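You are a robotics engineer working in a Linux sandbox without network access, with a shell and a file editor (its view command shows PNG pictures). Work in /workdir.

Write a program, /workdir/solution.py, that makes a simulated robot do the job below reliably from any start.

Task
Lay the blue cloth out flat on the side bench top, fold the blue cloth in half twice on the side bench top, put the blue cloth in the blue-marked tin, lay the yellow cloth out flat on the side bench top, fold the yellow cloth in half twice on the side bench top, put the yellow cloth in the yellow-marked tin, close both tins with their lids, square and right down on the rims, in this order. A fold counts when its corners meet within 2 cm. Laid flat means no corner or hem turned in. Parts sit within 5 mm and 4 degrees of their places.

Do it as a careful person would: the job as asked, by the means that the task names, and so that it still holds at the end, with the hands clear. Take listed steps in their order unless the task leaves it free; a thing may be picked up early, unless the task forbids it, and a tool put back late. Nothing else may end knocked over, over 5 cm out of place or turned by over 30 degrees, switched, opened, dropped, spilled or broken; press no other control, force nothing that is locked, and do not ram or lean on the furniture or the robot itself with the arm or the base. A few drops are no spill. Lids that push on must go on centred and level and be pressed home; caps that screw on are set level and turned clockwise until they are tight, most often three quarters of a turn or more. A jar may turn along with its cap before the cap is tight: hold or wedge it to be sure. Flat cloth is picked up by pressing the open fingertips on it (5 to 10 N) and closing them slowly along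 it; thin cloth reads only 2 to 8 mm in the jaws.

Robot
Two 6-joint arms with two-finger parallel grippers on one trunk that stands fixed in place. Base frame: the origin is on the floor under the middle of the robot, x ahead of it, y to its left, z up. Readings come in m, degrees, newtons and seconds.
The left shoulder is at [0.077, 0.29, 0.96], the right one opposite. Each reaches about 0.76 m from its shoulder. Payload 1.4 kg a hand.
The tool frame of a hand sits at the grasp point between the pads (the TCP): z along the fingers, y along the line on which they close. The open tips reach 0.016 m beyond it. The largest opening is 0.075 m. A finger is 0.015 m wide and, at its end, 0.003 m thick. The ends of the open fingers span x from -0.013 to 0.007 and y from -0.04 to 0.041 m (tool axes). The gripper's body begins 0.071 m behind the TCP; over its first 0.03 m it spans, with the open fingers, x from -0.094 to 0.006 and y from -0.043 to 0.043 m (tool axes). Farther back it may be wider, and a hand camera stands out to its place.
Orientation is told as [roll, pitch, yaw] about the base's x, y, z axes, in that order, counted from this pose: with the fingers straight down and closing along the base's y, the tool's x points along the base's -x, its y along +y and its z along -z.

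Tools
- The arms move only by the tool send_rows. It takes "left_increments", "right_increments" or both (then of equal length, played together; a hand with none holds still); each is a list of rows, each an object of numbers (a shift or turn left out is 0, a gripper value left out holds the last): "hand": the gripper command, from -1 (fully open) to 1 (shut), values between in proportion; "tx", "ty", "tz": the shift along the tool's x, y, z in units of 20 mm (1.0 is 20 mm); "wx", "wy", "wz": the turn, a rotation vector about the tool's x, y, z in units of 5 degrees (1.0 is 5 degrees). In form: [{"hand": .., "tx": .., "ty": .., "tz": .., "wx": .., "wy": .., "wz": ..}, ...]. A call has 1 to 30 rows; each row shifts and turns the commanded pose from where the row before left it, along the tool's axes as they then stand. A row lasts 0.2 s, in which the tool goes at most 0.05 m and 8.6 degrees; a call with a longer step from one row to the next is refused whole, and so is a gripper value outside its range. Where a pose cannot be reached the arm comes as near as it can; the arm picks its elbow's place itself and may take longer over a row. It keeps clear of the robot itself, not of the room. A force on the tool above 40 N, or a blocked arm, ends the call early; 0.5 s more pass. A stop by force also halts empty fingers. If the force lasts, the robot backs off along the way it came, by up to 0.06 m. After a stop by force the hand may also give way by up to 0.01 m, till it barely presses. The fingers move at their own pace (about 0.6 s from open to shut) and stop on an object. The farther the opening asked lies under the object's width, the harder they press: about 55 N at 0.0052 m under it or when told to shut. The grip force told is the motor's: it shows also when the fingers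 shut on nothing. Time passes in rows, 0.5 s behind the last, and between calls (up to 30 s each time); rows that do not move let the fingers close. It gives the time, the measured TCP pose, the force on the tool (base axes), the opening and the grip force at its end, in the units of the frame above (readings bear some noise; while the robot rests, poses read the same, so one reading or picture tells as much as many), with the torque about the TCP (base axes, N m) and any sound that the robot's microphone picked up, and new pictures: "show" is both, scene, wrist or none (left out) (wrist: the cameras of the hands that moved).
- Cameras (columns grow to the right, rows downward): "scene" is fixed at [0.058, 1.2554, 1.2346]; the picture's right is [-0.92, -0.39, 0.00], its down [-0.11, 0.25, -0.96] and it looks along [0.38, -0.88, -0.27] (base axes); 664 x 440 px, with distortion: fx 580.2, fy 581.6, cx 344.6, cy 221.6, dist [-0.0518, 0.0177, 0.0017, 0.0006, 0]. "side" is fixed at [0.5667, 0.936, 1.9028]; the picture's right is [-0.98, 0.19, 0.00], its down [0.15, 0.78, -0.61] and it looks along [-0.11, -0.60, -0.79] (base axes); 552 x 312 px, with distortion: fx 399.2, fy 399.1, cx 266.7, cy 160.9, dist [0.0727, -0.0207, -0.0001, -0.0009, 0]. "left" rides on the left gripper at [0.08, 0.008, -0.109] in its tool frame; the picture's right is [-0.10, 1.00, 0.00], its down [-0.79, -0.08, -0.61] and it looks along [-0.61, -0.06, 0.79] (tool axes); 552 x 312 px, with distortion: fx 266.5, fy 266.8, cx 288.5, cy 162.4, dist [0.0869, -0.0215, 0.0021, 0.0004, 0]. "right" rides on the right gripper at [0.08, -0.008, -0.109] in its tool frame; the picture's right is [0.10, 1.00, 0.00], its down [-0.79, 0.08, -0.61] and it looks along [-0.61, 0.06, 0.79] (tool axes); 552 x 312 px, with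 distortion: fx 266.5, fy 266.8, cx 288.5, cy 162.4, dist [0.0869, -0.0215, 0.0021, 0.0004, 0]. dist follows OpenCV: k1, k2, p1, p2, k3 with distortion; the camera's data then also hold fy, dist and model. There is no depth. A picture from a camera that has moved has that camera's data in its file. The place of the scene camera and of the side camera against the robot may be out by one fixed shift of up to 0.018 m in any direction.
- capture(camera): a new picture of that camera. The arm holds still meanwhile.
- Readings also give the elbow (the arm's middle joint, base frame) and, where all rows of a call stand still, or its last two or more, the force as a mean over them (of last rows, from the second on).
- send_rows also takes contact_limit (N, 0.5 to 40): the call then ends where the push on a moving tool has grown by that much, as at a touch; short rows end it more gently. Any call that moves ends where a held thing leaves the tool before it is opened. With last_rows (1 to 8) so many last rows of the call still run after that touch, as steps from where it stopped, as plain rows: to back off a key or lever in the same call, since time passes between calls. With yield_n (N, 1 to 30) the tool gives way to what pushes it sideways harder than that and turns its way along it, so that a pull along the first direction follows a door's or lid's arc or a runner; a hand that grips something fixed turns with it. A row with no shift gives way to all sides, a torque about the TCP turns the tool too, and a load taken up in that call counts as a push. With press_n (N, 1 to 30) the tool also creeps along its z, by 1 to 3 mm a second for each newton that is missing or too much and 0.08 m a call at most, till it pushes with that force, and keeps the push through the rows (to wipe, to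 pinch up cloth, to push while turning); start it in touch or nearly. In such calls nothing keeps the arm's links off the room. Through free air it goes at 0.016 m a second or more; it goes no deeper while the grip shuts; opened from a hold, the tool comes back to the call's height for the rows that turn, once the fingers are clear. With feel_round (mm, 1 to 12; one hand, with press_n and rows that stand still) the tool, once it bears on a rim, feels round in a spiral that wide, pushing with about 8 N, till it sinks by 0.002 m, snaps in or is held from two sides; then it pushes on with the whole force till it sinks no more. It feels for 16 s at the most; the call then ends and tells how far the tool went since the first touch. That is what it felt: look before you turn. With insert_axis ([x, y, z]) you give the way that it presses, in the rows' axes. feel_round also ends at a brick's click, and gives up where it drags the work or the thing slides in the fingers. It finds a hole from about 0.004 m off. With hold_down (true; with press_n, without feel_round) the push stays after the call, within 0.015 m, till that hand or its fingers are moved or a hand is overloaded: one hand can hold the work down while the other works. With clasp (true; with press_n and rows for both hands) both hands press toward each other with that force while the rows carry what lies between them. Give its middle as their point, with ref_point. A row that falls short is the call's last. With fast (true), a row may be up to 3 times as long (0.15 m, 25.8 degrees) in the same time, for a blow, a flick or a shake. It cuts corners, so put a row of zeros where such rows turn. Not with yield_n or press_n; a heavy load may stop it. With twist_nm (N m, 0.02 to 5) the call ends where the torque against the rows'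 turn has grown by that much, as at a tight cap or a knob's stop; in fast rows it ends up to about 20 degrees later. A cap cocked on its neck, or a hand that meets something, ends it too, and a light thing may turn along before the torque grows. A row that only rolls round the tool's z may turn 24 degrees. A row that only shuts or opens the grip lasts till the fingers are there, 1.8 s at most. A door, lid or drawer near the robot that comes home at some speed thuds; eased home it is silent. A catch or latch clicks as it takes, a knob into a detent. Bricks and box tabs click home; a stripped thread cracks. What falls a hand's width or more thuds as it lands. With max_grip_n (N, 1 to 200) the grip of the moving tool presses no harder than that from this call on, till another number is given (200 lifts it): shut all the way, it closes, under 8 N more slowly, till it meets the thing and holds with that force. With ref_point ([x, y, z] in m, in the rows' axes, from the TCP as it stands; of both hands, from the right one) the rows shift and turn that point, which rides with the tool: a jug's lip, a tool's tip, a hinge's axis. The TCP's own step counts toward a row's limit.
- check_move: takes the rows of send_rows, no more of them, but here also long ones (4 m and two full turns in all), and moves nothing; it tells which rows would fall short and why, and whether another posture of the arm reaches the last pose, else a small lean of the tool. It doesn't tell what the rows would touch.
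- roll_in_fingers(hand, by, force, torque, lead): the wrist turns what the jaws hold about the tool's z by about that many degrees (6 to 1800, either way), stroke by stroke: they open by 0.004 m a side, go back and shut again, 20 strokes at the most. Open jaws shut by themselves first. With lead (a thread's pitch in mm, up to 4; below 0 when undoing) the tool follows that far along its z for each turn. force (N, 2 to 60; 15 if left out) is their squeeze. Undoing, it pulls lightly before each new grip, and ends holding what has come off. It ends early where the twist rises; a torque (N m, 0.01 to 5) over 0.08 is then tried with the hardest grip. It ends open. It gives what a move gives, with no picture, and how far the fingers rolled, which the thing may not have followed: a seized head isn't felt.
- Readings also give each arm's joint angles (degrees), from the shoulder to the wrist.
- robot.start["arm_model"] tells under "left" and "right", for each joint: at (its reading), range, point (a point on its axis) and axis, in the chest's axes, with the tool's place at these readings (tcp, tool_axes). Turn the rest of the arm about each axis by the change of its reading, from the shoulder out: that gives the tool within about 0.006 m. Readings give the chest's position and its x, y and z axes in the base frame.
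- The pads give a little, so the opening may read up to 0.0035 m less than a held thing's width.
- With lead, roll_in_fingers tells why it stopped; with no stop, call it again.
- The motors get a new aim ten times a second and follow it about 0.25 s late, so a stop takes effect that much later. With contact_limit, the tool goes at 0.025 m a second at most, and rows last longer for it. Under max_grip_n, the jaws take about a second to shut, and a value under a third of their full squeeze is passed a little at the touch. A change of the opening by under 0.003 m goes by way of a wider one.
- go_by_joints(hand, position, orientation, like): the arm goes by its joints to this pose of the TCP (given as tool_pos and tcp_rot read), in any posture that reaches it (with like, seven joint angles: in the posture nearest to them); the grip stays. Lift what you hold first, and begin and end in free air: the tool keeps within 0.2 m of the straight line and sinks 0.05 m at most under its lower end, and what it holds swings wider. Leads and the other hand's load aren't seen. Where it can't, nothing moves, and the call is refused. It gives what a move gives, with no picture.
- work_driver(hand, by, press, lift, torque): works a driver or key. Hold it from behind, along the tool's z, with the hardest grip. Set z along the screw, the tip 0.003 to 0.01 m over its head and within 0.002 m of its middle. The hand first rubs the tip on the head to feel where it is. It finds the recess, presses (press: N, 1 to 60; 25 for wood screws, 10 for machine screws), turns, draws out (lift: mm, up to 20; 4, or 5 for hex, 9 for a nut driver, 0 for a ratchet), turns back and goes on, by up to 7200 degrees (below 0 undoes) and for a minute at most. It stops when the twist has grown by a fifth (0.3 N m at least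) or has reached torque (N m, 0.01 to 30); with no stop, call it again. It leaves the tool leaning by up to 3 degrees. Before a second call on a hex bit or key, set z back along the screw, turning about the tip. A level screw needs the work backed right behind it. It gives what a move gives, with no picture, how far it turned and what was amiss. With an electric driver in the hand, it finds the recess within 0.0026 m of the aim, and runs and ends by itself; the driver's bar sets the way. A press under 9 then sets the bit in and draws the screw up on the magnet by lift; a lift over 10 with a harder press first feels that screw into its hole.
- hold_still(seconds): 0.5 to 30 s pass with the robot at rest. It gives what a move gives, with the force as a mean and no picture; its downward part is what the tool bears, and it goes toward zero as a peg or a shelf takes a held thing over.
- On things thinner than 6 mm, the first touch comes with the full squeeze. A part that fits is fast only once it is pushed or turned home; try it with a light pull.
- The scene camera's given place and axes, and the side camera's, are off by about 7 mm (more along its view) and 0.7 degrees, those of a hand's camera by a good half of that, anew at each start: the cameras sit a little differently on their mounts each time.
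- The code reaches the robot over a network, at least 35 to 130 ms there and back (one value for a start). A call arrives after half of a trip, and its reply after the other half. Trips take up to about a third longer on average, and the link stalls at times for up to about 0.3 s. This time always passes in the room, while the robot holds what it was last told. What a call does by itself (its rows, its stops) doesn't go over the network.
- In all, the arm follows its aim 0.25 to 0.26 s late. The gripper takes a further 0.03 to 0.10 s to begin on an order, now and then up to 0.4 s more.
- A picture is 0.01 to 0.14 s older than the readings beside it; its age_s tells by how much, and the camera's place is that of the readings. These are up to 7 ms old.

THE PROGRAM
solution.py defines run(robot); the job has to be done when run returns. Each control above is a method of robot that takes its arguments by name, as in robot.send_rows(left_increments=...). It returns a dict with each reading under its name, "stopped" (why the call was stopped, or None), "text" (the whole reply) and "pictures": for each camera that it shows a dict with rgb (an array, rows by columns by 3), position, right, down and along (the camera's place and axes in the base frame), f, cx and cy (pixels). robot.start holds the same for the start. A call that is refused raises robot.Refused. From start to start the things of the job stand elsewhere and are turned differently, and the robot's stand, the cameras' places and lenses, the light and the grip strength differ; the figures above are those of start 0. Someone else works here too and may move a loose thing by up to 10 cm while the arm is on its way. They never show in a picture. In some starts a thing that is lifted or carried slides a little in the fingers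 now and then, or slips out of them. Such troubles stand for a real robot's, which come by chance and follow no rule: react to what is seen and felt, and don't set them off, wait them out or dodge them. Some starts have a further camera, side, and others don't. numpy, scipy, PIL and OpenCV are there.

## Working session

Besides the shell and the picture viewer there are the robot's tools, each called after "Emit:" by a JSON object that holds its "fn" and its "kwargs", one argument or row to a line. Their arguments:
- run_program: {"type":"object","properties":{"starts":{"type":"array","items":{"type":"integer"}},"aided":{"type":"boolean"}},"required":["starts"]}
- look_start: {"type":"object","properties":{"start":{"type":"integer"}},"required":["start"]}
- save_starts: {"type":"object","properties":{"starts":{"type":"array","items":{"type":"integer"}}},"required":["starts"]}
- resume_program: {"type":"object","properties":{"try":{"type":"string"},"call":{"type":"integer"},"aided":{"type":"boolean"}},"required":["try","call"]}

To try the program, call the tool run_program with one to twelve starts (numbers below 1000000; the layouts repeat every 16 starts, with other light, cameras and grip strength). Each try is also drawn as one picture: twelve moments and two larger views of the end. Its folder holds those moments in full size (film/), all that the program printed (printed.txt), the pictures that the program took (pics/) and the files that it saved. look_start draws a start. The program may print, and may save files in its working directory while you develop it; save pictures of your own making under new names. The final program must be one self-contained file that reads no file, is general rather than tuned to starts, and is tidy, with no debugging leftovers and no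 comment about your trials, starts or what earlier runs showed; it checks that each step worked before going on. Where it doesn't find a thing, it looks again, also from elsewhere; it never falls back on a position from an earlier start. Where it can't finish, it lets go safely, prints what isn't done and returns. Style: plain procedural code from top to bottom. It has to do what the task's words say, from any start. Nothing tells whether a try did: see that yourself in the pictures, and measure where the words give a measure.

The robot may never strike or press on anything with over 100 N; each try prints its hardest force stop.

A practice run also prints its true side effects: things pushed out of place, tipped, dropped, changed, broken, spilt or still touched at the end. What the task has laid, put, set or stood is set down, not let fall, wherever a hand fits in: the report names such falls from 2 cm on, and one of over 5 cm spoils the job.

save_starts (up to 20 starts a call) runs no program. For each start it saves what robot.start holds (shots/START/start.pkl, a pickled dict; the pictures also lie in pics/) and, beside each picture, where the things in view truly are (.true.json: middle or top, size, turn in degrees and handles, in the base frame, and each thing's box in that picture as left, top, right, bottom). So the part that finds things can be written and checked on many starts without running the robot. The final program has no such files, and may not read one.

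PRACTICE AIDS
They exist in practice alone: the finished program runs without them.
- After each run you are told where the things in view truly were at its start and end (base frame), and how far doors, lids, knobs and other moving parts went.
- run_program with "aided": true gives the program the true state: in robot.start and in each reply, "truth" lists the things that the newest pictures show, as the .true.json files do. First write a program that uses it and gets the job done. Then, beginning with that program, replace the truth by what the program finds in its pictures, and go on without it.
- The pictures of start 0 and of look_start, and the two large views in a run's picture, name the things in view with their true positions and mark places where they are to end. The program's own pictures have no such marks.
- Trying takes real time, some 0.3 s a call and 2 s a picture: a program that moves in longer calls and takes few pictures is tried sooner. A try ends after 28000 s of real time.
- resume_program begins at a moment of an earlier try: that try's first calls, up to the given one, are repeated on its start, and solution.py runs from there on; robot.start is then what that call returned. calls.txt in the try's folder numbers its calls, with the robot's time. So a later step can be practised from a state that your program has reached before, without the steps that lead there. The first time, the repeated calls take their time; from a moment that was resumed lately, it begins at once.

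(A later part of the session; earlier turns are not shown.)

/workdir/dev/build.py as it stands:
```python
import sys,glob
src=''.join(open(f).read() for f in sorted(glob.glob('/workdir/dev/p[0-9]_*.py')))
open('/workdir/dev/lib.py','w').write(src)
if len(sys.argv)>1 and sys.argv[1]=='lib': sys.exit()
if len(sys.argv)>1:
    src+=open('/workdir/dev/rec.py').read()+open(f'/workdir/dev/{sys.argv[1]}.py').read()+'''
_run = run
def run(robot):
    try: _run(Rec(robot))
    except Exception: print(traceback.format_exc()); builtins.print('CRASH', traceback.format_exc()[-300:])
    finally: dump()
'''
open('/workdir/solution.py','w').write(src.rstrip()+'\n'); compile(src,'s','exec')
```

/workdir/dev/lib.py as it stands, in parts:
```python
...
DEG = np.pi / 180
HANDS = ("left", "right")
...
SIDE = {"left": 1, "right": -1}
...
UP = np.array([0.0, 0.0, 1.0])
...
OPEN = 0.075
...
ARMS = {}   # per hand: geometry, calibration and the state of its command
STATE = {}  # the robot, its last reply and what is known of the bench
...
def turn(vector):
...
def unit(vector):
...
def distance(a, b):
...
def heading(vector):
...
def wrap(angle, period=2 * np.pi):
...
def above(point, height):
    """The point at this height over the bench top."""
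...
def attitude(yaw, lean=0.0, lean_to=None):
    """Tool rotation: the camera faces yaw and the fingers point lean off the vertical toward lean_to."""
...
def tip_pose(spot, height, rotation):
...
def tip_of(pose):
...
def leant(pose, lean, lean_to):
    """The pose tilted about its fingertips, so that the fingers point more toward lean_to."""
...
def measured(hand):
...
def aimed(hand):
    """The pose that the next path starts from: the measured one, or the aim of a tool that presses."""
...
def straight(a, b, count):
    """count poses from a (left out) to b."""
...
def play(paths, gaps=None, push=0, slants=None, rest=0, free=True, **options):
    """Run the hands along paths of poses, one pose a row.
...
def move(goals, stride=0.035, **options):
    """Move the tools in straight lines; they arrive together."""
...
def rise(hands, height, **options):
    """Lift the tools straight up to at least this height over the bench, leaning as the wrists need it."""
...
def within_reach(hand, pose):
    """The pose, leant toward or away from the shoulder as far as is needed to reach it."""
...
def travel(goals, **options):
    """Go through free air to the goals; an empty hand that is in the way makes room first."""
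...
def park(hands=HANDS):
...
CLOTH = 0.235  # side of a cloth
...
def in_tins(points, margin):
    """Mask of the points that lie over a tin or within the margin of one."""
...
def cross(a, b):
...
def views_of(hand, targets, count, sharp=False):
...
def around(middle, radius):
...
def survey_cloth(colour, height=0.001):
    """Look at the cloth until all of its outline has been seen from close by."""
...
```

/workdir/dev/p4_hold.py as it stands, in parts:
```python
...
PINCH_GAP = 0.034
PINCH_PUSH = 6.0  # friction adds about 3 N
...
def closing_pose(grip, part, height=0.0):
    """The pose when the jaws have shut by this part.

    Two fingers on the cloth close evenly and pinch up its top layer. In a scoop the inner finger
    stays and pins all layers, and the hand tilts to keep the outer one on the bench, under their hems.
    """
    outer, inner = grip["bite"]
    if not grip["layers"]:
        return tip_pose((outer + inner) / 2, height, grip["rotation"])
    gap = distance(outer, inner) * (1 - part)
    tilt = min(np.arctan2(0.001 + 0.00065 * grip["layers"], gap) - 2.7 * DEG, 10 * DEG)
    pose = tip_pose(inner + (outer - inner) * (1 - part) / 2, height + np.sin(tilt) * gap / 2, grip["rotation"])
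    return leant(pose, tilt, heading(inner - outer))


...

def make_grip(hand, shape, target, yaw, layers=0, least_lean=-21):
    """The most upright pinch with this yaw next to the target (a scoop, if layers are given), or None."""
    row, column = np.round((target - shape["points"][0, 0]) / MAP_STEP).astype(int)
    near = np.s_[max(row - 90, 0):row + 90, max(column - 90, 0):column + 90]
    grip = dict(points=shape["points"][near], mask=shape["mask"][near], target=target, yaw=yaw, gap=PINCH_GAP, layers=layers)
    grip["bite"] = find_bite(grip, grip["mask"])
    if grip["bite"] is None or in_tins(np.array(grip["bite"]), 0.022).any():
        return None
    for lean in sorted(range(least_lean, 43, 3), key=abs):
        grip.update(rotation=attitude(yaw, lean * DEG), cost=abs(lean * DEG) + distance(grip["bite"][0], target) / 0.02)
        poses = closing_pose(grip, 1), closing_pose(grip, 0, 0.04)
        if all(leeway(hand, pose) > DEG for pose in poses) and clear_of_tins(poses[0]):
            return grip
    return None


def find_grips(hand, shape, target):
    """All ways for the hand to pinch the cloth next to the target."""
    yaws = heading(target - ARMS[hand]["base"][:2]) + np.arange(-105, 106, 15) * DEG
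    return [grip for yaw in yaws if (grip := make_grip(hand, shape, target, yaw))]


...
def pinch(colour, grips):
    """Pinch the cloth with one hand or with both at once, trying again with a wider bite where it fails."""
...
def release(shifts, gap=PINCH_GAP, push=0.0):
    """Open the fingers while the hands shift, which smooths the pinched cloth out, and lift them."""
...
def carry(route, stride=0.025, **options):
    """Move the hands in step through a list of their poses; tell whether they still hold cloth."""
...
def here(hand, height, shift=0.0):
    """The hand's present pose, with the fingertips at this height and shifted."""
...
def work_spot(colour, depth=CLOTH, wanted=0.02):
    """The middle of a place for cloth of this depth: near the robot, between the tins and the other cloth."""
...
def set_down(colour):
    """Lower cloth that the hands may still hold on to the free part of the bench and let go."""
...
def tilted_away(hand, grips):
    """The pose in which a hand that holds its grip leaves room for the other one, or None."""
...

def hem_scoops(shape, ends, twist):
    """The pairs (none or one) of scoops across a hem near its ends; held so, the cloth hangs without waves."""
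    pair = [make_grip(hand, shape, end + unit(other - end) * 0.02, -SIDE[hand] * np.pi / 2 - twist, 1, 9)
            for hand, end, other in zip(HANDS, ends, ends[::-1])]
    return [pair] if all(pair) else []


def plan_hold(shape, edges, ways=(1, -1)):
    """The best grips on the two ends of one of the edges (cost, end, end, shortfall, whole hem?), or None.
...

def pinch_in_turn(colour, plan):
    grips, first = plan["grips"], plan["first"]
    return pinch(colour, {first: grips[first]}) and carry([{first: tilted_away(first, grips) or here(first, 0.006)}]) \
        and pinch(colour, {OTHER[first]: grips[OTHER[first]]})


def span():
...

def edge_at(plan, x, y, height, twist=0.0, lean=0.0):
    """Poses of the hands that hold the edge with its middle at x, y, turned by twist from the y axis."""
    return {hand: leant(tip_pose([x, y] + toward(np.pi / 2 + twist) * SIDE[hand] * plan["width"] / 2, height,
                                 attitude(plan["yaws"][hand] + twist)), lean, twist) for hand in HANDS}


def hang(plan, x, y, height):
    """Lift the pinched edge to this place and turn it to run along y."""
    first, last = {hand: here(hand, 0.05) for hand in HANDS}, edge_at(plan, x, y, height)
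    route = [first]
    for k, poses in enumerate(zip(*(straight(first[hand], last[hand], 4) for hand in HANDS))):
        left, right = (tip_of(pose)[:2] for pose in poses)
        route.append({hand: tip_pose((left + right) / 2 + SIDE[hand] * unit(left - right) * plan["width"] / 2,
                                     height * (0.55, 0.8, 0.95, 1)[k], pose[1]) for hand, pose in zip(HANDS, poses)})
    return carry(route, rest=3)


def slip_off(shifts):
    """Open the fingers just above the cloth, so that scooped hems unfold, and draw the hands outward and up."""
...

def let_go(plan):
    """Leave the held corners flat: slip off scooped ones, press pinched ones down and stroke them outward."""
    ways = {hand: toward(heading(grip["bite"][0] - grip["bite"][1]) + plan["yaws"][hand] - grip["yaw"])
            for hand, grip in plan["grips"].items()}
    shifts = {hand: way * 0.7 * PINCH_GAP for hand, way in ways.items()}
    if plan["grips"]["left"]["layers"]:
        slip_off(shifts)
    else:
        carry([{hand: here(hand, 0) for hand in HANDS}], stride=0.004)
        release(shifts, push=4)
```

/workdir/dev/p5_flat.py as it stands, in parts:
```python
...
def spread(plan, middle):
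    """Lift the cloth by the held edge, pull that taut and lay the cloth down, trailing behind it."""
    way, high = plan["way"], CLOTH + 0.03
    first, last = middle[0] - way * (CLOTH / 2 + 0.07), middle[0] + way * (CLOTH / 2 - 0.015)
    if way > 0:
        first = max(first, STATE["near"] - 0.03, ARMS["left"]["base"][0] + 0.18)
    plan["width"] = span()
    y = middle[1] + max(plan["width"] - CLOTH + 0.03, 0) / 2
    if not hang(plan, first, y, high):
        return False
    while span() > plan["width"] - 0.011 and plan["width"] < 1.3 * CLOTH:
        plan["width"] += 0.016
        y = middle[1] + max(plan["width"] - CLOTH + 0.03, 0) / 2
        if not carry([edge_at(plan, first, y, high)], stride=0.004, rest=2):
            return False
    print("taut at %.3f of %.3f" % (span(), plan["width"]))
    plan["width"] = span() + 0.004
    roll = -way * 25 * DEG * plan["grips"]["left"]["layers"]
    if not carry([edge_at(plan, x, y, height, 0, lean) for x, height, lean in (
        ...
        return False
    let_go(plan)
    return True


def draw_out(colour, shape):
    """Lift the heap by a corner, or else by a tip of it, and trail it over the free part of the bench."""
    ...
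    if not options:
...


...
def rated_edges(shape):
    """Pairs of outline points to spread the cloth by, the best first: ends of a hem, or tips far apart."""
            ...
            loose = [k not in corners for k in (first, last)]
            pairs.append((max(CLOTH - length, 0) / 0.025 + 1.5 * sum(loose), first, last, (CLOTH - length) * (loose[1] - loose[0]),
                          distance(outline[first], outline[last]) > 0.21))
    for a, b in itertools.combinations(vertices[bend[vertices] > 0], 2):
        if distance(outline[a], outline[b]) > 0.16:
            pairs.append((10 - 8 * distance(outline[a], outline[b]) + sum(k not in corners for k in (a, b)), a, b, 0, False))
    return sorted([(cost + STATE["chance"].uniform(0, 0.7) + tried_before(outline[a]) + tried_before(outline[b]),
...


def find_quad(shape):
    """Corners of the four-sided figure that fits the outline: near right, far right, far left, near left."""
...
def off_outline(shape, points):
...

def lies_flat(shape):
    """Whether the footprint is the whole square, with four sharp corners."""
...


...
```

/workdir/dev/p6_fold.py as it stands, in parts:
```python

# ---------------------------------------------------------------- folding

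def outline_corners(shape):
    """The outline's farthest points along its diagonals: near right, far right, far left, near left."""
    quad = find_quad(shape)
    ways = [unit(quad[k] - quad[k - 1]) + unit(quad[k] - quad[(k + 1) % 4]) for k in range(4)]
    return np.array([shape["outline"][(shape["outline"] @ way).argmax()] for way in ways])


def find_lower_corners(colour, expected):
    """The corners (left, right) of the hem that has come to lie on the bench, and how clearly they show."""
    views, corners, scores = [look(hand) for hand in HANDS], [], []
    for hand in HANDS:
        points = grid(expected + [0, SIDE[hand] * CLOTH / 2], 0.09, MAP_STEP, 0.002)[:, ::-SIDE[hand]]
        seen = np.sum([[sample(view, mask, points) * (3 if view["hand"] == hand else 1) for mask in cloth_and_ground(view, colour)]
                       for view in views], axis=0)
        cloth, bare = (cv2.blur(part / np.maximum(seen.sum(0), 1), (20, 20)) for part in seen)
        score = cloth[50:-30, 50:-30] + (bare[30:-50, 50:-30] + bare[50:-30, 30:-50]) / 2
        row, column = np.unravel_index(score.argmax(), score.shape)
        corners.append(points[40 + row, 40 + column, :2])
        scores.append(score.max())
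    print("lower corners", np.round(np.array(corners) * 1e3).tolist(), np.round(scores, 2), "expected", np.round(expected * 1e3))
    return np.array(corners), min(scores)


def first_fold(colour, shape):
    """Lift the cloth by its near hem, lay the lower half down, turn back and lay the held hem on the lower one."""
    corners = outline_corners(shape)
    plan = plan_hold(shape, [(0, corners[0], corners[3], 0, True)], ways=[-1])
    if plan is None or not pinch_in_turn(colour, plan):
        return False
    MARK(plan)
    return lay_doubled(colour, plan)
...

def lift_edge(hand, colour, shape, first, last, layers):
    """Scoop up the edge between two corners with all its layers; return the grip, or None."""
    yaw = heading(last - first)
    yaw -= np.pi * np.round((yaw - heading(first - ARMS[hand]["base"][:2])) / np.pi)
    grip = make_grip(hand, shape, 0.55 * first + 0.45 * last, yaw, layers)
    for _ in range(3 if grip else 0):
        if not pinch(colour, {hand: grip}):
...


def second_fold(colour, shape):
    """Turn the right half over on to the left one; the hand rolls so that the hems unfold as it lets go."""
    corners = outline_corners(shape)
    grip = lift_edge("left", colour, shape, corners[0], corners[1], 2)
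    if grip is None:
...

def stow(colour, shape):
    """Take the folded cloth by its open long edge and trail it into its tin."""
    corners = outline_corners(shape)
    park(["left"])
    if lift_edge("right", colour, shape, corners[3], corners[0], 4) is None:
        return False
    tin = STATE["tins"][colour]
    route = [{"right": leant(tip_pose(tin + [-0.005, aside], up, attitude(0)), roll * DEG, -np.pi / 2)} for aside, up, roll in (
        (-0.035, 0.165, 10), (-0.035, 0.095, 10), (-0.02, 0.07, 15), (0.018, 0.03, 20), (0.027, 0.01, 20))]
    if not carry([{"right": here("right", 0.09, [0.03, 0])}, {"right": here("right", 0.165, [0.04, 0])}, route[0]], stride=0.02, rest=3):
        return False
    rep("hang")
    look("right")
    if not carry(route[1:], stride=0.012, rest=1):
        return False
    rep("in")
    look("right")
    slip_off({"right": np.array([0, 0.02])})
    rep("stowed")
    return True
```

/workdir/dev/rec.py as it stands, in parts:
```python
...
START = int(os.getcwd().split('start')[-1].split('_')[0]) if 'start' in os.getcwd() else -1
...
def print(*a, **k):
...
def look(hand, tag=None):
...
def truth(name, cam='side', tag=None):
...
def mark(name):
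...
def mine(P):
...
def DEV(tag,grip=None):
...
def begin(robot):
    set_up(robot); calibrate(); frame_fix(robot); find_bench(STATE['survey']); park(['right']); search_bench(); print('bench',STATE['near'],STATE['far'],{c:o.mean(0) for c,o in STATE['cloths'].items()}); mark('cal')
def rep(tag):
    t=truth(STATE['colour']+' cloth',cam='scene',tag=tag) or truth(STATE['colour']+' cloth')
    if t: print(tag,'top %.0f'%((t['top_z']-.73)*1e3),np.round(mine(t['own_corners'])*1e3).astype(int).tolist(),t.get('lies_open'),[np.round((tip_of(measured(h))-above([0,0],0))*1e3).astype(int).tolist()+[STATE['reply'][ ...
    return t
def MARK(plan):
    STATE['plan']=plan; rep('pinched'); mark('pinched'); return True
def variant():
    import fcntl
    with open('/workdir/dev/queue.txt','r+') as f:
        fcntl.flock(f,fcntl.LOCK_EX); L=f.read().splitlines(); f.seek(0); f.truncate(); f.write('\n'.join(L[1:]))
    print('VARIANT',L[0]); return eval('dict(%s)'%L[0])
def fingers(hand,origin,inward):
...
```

View /workdir/view/a.png

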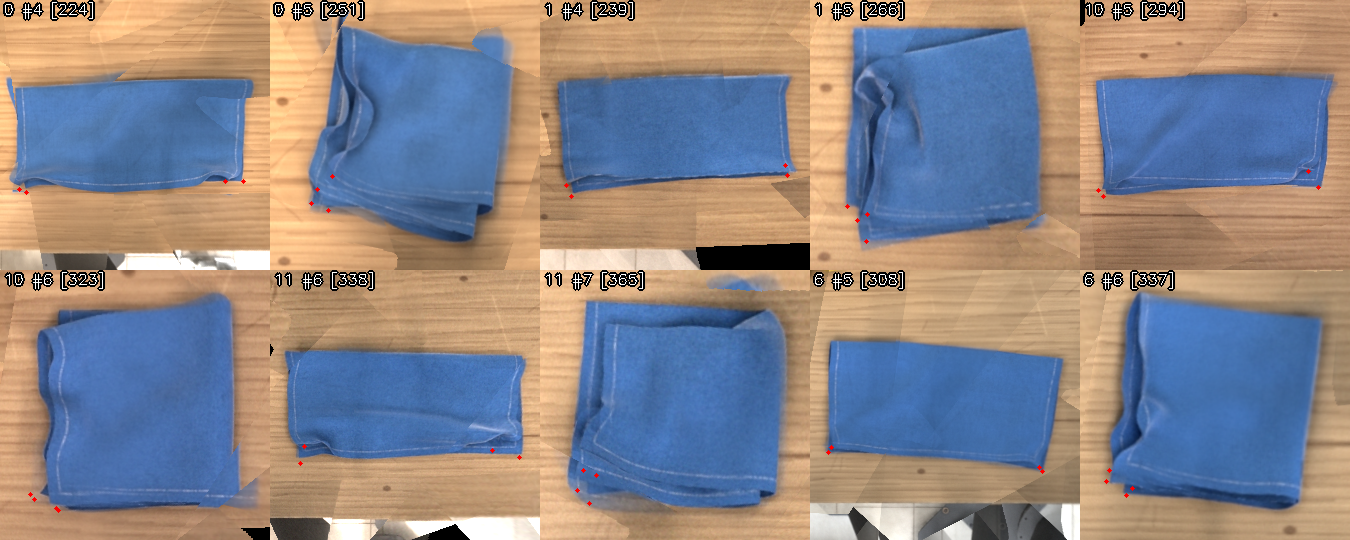

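```bash
cd /workdir/dev; python3 ortho.py '047:1,3,4,5,6,7,8,11' "'lay_flat' in tag and i in (2,3,4)" 8 180
```

```text
(no output)
```

View /workdir/view/a.png

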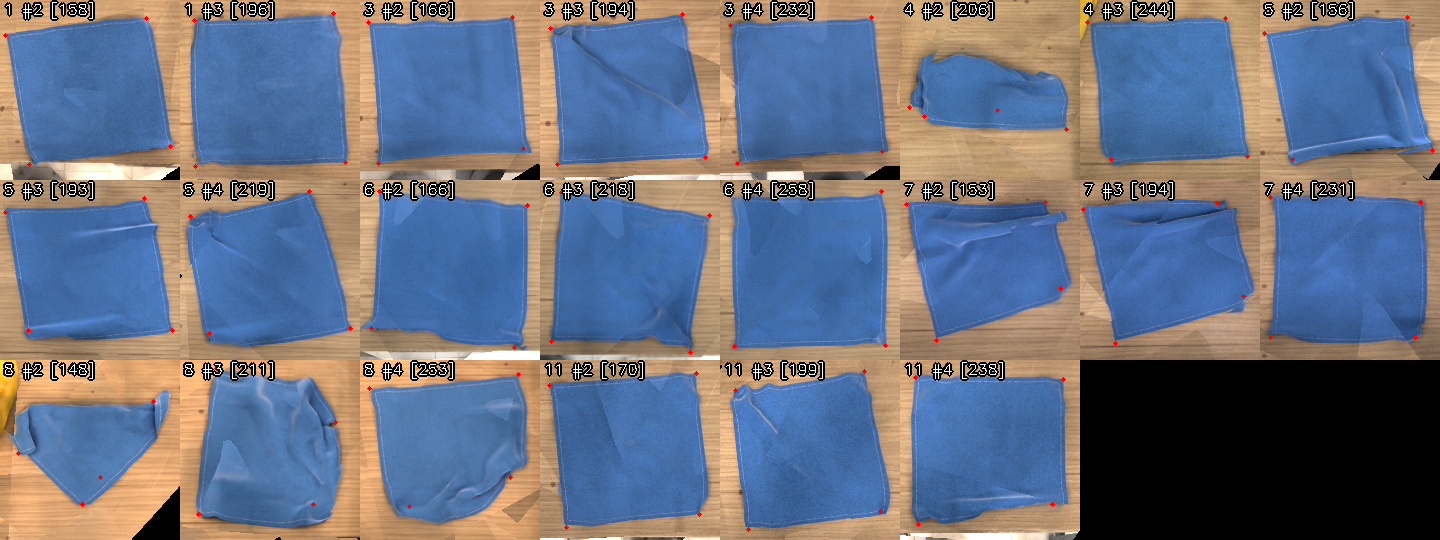

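```bash
cd /workdir; stat -c '%n %w %y' runs/05[12]_start0/solution.py runs/05[12]_start0/data.pkl runs/04[89]*/data.pkl runs/050*/data.pkl | cut -c1-110; tail -1 runs/05[12]_start0/log.txt; for s in 0 4 8; do tail -1 runs/047_start$s/log.txt; done; tail -1 runs/055*/log.txt; sed -n '152,160p' runs/047_start5/calls.txt | cut -c1-100; free -g | head -2; du -sh runs
```

```text
runs/051_start0/solution.py 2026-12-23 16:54:19.034194698 +0000 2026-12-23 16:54:19.036914684 +0000
runs/052_start0/solution.py 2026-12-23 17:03:42.794212129 +0000 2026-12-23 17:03:42.800530513 +0000
runs/051_start0/data.pkl 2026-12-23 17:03:17.292898718 +0000 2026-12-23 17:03:17.302211341 +0000
runs/052_start0/data.pkl 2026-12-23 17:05:25.133617279 +0000 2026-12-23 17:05:25.138215293 +0000
runs/048_start0/data.pkl 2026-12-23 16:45:01.318601281 +0000 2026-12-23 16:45:01.318810621 +0000
runs/049_start0/data.pkl 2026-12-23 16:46:25.430297493 +0000 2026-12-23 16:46:25.430504762 +0000
runs/050_start0/data.pkl 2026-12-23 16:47:55.524662022 +0000 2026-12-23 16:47:55.526182840 +0000
[303 597s 839r] cpu 28
[260 474s 700r] cpu 27
[365 686s 913r] cpu 28
152 304.4 s capture
153 307.4 s send_rows
154 307.5 s capture
155 310.9 s send_rows
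156 311.0 s capture
157 311.2 s capture
158 316.2 s send_rows
159 317.6 s send_rows
160 317.7 s capture
               total        used        free      shared  buff/cache   available
Mem:               3           0           3           0           0           3
3.4G	runstail: option used in invalid context -- 1
tail: option used in invalid context -- 1
```

```bash
cd /workdir/dev; cat crop.py; python3 off.py 047_start0,047_start1,047_start11,047_start6,050_start0,049_start0 "'lift_edge' in tag and (cam=='left' and 'approach' not in tag) or (n<20 and cam=='right' and 'approach' not in tag and i<4)" 4 360
```

```text
from off import *
ims=[]
for r in runs(sys.argv[1]):
    D=load(r)
    for i,v in enumerate(D['views']):
        if eval(sys.argv[2],dict(r=r,i=i,tag=v['tag'],cam=v['hand'])):
            c,w=project(v,tip_of(v['tool'])).astype(int); h=int(sys.argv[5]) if len(sys.argv)>5 else 80
            ims.append(label(cv2.resize(np.clip(v['rgb'][max(w-h,0):w+h,c-h:c+h]*1.5,0,255).astype(np.uint8),(320,320),interpolation=cv2.INTER_CUBIC),r[9:]+' '+v['tag'][-20:]))
sheet(ims,int(sys.argv[3]),'/workdir/view/a.png',int(sys.argv[4]))
```

View /workdir/view/a.png

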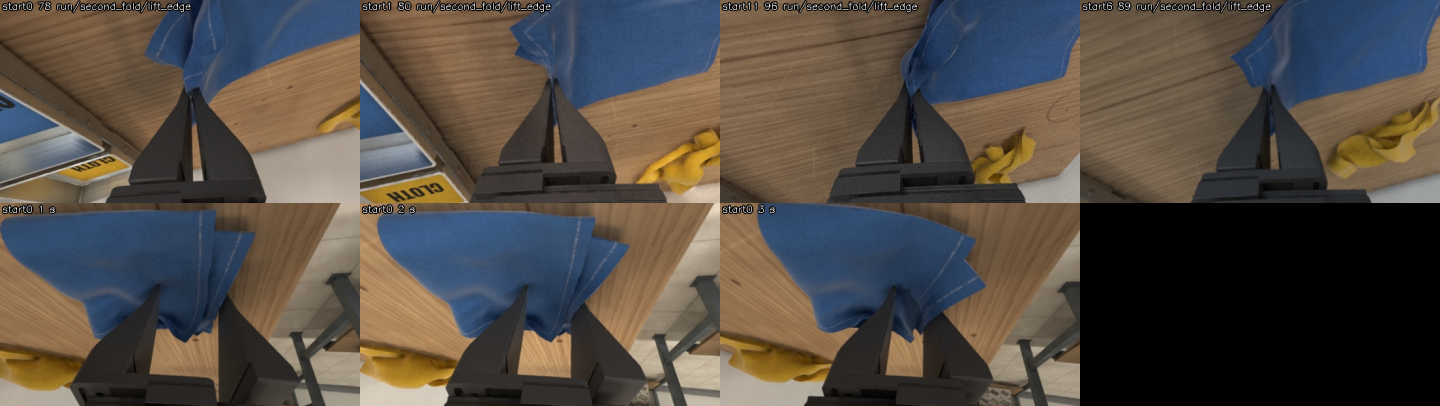

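```bash
cd /workdir; cp dev/p4_hold.py old/p4_b.py; cp dev/p5_flat.py old/p5_b.py; python3 - <<'E'
s=open('dev/p4_hold.py').read()
a=s.index('def hem_scoops'); b=s.index('def pinch_in_turn')
s=s[:a]+'''def plan_hold(shape, edges):
    """The best grips on the two ends of one of the edges (cost, end, end, shortfall), or None.

    The edge is to be turned to run along y. Then the hands have the plan's rotations, and the edge
    faces along x (way +1) or against it (way -1). Jaws that close along the corners' diagonals leave the fewest waves.
    """
    options, known = [], {}
    for cost, first, last, shortfall in edges:
        for ends, shift in (((first, last), shortfall / 2), ((last, first), -shortfall / 2)):
            twist = wrap(np.pi / 2 - heading(ends[0] - ends[1]))
            way = 1 if cross(ends[0] - ends[1], shape["middle"] - ends[1]) > 0 else -1
            if abs(twist) > 115 * DEG:
                continue
            keys = [(hand, *end) for hand, end in zip(HANDS, ends)]
            for key in set(keys) - set(known):
                known[key] = find_grips(key[0], shape, np.array(key[1:]))
            for pair in itertools.product(*(known[key] for key in keys)):
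                wanted = np.array([grip["yaw"] + twist for grip in pair])
                yaws = np.clip(wanted, -55 * DEG, 55 * DEG)
                effort = (2 * abs(wanted - yaws) + 1.2 * abs(yaws - np.array([-45, 45]) * way * DEG)).sum()
                options.append(dict(cost=cost + (effort + sum(grip["cost"] for grip in pair) + abs(twist)) / 2,
                                    grips=dict(zip(HANDS, pair)), yaws=yaws, way=way, shift=shift))
    for plan in sorted(options, key=lambda plan: plan["cost"])[:300]:
        for first in HANDS:
            if tilted_away(first, plan["grips"]):
                return dict(plan, first=first, rotations=dict(zip(HANDS, map(attitude, plan["yaws"]))))
    return None


'''+s[b:]
a=s.index('def edge_at'); b=s.index('def hang(')
s=s[:a]+'''def edge_at(plan, x, y, height, lean=0.0):
    """Poses of the hands that hold the edge along y, with its middle at x, y."""
    return {hand: leant(tip_pose([x, y + SIDE[hand] * plan["width"] / 2], height, plan["rotations"][hand]), lean, 0) for hand in HANDS}


'''+s[b:]
a=s.index('def let_go')
s=s[:a]+'''def pull_taut(plan, x, y, height):
    """Draw the hands apart until the hanging edge holds them back; return the y of its middle, or None."""
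    while plan["width"] < 1.3 * CLOTH:
        plan["width"] += 0.016
        middle = y + max(plan["width"] - CLOTH, 0) / 2
        if not carry([edge_at(plan, x, middle, height)], stride=0.004, rest=2):
            return None
        if span() < plan["width"] - 0.011:
            break
    print("taut at %.3f of %.3f" % (span(), plan["width"]))
    plan["width"] = span() + 0.004
    return y + max(plan["width"] - CLOTH + 0.03, 0) / 2
'''
s=s.replace('''    for lean in sorted(range(least_lean, 43, 3), key=abs):
        grip.update(rotation=attitude(yaw, lean * DEG), cost=abs(lean * DEG) + distance(grip["bite"][0], target) / 0.02)
''','''    return upright(hand, grip, least_lean)


def upright(hand, grip, least_lean=-21):
    """The grip with the most upright rotation at which the hand reaches its bite, or None."""
    for lean in sorted(range(least_lean, 43, 3), key=abs):
        grip.update(rotation=attitude(grip["yaw"], lean * DEG), cost=abs(lean * DEG) + distance(grip["bite"][0], grip["target"]) / 0.02)
''').replace('def make_grip(hand, shape, target, yaw, layers=0, least_lean=-21):','def make_grip(hand, shape, target, yaw, layers=0, least_lean=-21, gap=PINCH_GAP):').replace('gap=PINCH_GAP, layers=layers)','gap=gap, layers=layers)').replace("2.7 * DEG, 10 * DEG)","2.7 * DEG, 7 * DEG)")
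s=s.replace('''def find_grips(''','''def yaw_across(hand, spot, way):
    """The handier of the two yaws at which the jaws close along this way."""
    out = heading(spot - ARMS[hand]["base"][:2])
    return out + wrap(heading(way) + np.pi / 2 - out, np.pi)


def find_grips(''')
open('dev/p4_hold.py','w').write(s)

s=open('dev/p5_flat.py').read()
a=s.index('    y = middle[1] + max(plan["width"]'); b=s.index('def draw_out')
s=s[:a]+'''    y = hang(plan, first, middle[1] + max(plan["width"] - CLOTH, 0) / 2, high) and pull_taut(plan, first, middle[1], high)
    if y in (False, None) or not carry([edge_at(plan, x, y, height) for x, height in (
            (first + way * 0.01, 0.225), (first + way * 0.06, 0.2), (first + way * 0.12, 0.165), (last - way * 0.025, 0.025),
            (last - way * 0.008, 0.011), (last - way * 0.003, 0.005), (last, 0))], stride=0.02):
        return False
    release({hand: (plan["rotations"][hand] @ grip["rotation"].T @ np.r_[unit(grip["bite"][0] - grip["bite"][1]), 0])[:2] * 0.7 * PINCH_GAP
             for hand, grip in plan["grips"].items()}, push=4)
    return True


'''+s[b:]
s=s.replace('''(CLOTH - length) * (loose[1] - loose[0]),
                          distance(outline[first], outline[last]) > 0.21))''','(CLOTH - length) * (loose[1] - loose[0])))').replace("a, b, 0, False))","a, b, 0))")
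a=s.index('def lies_flat')
s=s[:a]+'''def corner_indices(shape):
    """Indices of the outline's farthest points along its diagonals: near right, far right, far left, near left."""
    quad = find_quad(shape)
    return [(shape["outline"] @ diagonal(quad, k)).argmax() for k in range(4)]


def diagonal(quad, k):
    return unit(unit(quad[k] - quad[k - 1]) + unit(quad[k] - quad[(k + 1) % 4]))


def flawed_corners(shape):
    """The corners of a spread cloth that are blunt, show no seams or end a side that is too short."""
    quad, corners = find_quad(shape), corner_indices(shape)
    sides = np.linalg.norm(shape["outline"][corners] - shape["outline"][np.roll(corners, 1)], axis=1)
    seams = np.array([min(shape["seam"].take(k + way * np.arange(8, 30), mode="wrap").mean() for way in (1, -1)) for k in corners])
    print("flat? area %.2f hem %.2f" % (shape["area"] / CLOTH ** 2, shape["hem"].mean()), np.round(sides * 1e3), np.round(off_outline(shape, quad) * 1e3), np.round(seams, 1))
    return np.nonzero((np.minimum(sides, np.roll(sides, -1)) < CLOTH - 0.011) | (off_outline(shape, quad) > 0.01) | (seams < 0.3))[0]


def smooth_corner(shape, k, knead):
    """Hold the cloth down with one finger and stroke a corner outward with the other.

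    To knead, the stroking finger first draws the corner inward, which unrolls what is turned under.
    """
    hand, corner, way = HANDS[int(k < 2)], shape["outline"][corner_indices(shape)[k]], diagonal(find_quad(shape), k)
    inner = corner - way * 0.058
    grip = upright(hand, dict(target=corner, bite=(inner + way * OPEN, inner), yaw=yaw_across(hand, corner, way), layers=0))
    if grip is None or in_tins(grip["bite"][0], 0.02):
        return
    gaps = np.r_[np.linspace(0.048, 0.018, 7), np.linspace(0.018, 0.073, 11)] if knead else np.linspace(0.013, 0.073, 12)
    path = [leant(tip_pose(inner + way * gap / 2, 0, grip["rotation"]), 0.6 * DEG, heading(way)) for gap in gaps]
    high, low = (within_reach(hand, (path[0][0] + up * UP, path[0][1])) for up in (0.08, 0.02))
    if travel({hand: high}, gaps={hand: gaps[0]}) and move({hand: low}, stride=0.02, rest=1):
        play({hand: straight(aimed(hand), path[0], 5) + path[:1] * 2 + path}, {hand: np.r_[[gaps[0]] * 7, gaps]},
             [0, 0, 0, 0, 0, PINCH_PUSH / 2, PINCH_PUSH], rest=1, free=False)
        print("  smoothed", k, knead, fingers(hand, inner, -way))
    rise([hand], 0.04, stride=0.01)


def lay_flat(colour):
    """Spread and smooth the cloth until it lies flat; return its footprint, or None."""
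    smoothed = 0
    for _ in range(ROUNDS):
        shape = survey_cloth(colour)
        DEV("state")
        if shape is None:
            return None
        if shape["area"] > 0.86 * CLOTH ** 2:
            flaws = flawed_corners(shape)
            if not len(flaws) and shape["area"] > 0.95 * CLOTH ** 2:
                return shape
            if smoothed < 2:
                for k in flaws if len(flaws) else range(4):
                    smooth_corner(shape, k, (smoothed + V["knead"]) % 2)
                park(["right"])
                smoothed += 1
                continue
        smoothed, plan = 0, plan_hold(shape, rated_edges(shape)[:8])
        if plan is None:
            done = draw_out(colour, shape)
        else:
            print("plan: way", plan["way"], "cost %.1f" % plan["cost"], "yaws", np.round(plan["yaws"] / DEG))
            STATE["tried"] += [grip["target"] for grip in plan["grips"].values()]
            done = pinch_in_turn(colour, plan) and spread(plan, work_spot(colour) + [0, plan["shift"]])
        set_down(colour)
        park(["right"])
        if done:
            STATE["cloths"][colour], STATE["tried"] = around(work_spot(colour), 0.16), []
    return None
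'''
open('dev/p5_flat.py','w').write(s)

s=open('dev/p6_fold.py').read()
s='''

# ---------------------------------------------------------------- folding

def outline_corners(shape):
    return shape["outline"][corner_indices(shape)]


def first_fold(colour, shape):
    """Lift the cloth by the middles of its side hems, so that it hangs doubled, and lay it down with the corners trailing."""
    corners, grips = outline_corners(shape), {}
    for hand, ends in zip(HANDS, (corners[[3, 2]], corners[[0, 1]])):
        middle = shape["outline"][np.linalg.norm(shape["outline"] - ends[:, None], axis=2).max(0).argmin()]
        grips[hand] = make_grip(hand, shape, middle, heading(ends[1] - ends[0]) - SIDE[hand] * np.pi / 2, least_lean=15)
    if not (all(grips.values()) and pinch(colour, grips)):
        return False
    plan = dict(width=span(), rotations={hand: turn((-SIDE[hand] * np.pi / 2 - grip["yaw"]) * UP) @ grip["rotation"]
                                         for hand, grip in grips.items()})
    x, y = work_spot(colour, CLOTH / 2, 0.04) + [0.035, 0]
    y = carry([{hand: here(hand, 0.13) for hand in HANDS}, edge_at(plan, x - 0.18, y, 0.135)], stride=0.02, rest=1) \\
        and pull_taut(plan, x - 0.18, y, 0.135)
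    rep("hang")
    if y in (False, None) or not carry([edge_at(plan, x - back, y, up, -lean * V["roll"] * DEG) for back, up, lean in (
            (0.175, 0.115, 0), (0.09, 0.085, 0), (0.03, 0.03, 0.8), (0.012, 0.012, 1), (0, 0.008, 1))], stride=0.012):
        return False
    rep("laid")
    slip_off({hand: np.array([0.025, 0]) for hand in HANDS})
    rep("fold1")
    return True


'''+s[s.index('def lift_edge'):s.index('def stow')]+'''def stow(colour, shape):
    """Take the folded cloth by its last fold and trail it into its tin."""
    corners = outline_corners(shape)
    park(["left"])
    grip = lift_edge("right", colour, shape, corners[0], corners[1], 4, V["f4"], V["g4"])
    if grip is None:
        return False
    spot = STATE["tins"][colour] - [(0.5 - V["f4"]) * CLOTH / 2, 0]
    rotation = within_reach("right", tip_pose(spot, 0.01, attitude(0)))[1]
    route = [{"right": tip_pose(spot + [0, aside], up, rotation)} for aside, up in (
        (0.12, 0.14), (0.055, 0.11), (0.025, 0.085), (0, 0.06), (-0.025, 0.032), (-0.04, 0.012))]
    if not carry([{"right": here("right", 0.1, [0, 0.02])}, {"right": here("right", 0.14, [0, 0.02])}, route[0]], stride=0.02, rest=3):
        return False
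    rep("hang")
    look("right")
    if not carry(route[1:], stride=0.01, rest=1):
        return False
    rep("in")
    look("right")
    slip_off({"right": np.array([0, -0.012])})
    rep("stowed")
    return True
'''
s=s.replace('def lift_edge(hand, colour, shape, first, last, layers):','def lift_edge(hand, colour, shape, first, last, layers, part, gap):').replace('''    yaw = heading(last - first)
    yaw -= np.pi * np.round((yaw - heading(first - ARMS[hand]["base"][:2])) / np.pi)
    grip = make_grip(hand, shape, 0.55 * first + 0.45 * last, yaw, layers)
''','''    grip = make_grip(hand, shape, first + part * (last - first), heading(last - first), layers, gap=gap)
''').replace('corners[0], corners[1], 2)','corners[0], corners[1], 2, V["f2"], PINCH_GAP)')
open('dev/p6_fold.py','w').write(s)

s=open('dev/rec.py').read()
a=s.index('def rep(tag)'); b=s.index('def MARK')
s=s[:a]+'''def rep(tag):
    n=STATE['colour']+' cloth'; t=truth(n,cam='scene',tag=tag) or truth(n) or truth(n,cam='right')
    if not t: return print(tag,'no truth')
    c=mine(t['own_corners'])*1e3; d=np.linalg.norm(c[:,None]-c,axis=2); I=lambda v:str(np.round(v).astype(int).tolist()).replace(' ','')
    if d.max()>130:
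        P=min([((0,1),(3,2)),((0,3),(1,2))],key=lambda P:d[P[0]]+d[P[1]]); P=sorted(P,key=lambda p:-c[p[0],1]); s='pairs '+' '.join('%.0f %s+%s'%(d[p],I(c[p[0]]),I(c[p[1]]-c[p[0]])) for p in P)
    else: s='all %.0f at %s %s'%(d.max(),I(c.mean(0)[:2]),I(c-np.r_[c.mean(0)[:2],0]))
    print(tag,s,'top %.0f'%((t['top_z']-.73)*1e3),t.get('lies_open'),*[I((tip_of(measured(h))-above([0,0],0))*1e3)+'%.1f'%(STATE['reply'][h+'_finger_gap']*1e3) for h in HANDS if ARMS[h]['gap']==0])
    return t
'''+s[b:]
open('dev/rec.py','w').write(s)
E
cat > dev/x_flat.py <<'E'

ROUNDS=10
def chain_of(colour):
    STATE['colour']=colour; print('COLOUR',colour,V)
    STATE['shape']=shape=lay_flat(colour); mark('flat')
    if shape is None or not first_fold(colour,shape): return
    park(['right']); STATE['shape']=shape=survey_cloth(colour); mark('fold1')
    if not second_fold(colour,shape): return
    STATE['shape']=shape=survey_cloth(colour); mark('fold2')
    ok=stow(colour,shape); views_of('right',around(STATE['tins'][colour],0.08),3,True); mark('stowed'); del STATE['cloths'][colour]; park(['right'])
    return ok
V=dict(knead=START%2,roll=(0,25)[START//2%2],f2=(.3,.42)[START//4%2],f4=(.35,.5)[START%2],g4=(.034,.046)[START//2%2])
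def run(robot):
    begin(robot); chain_of('blue')
E
python3 dev/build.py x_flat
```

```text
(no output)
```

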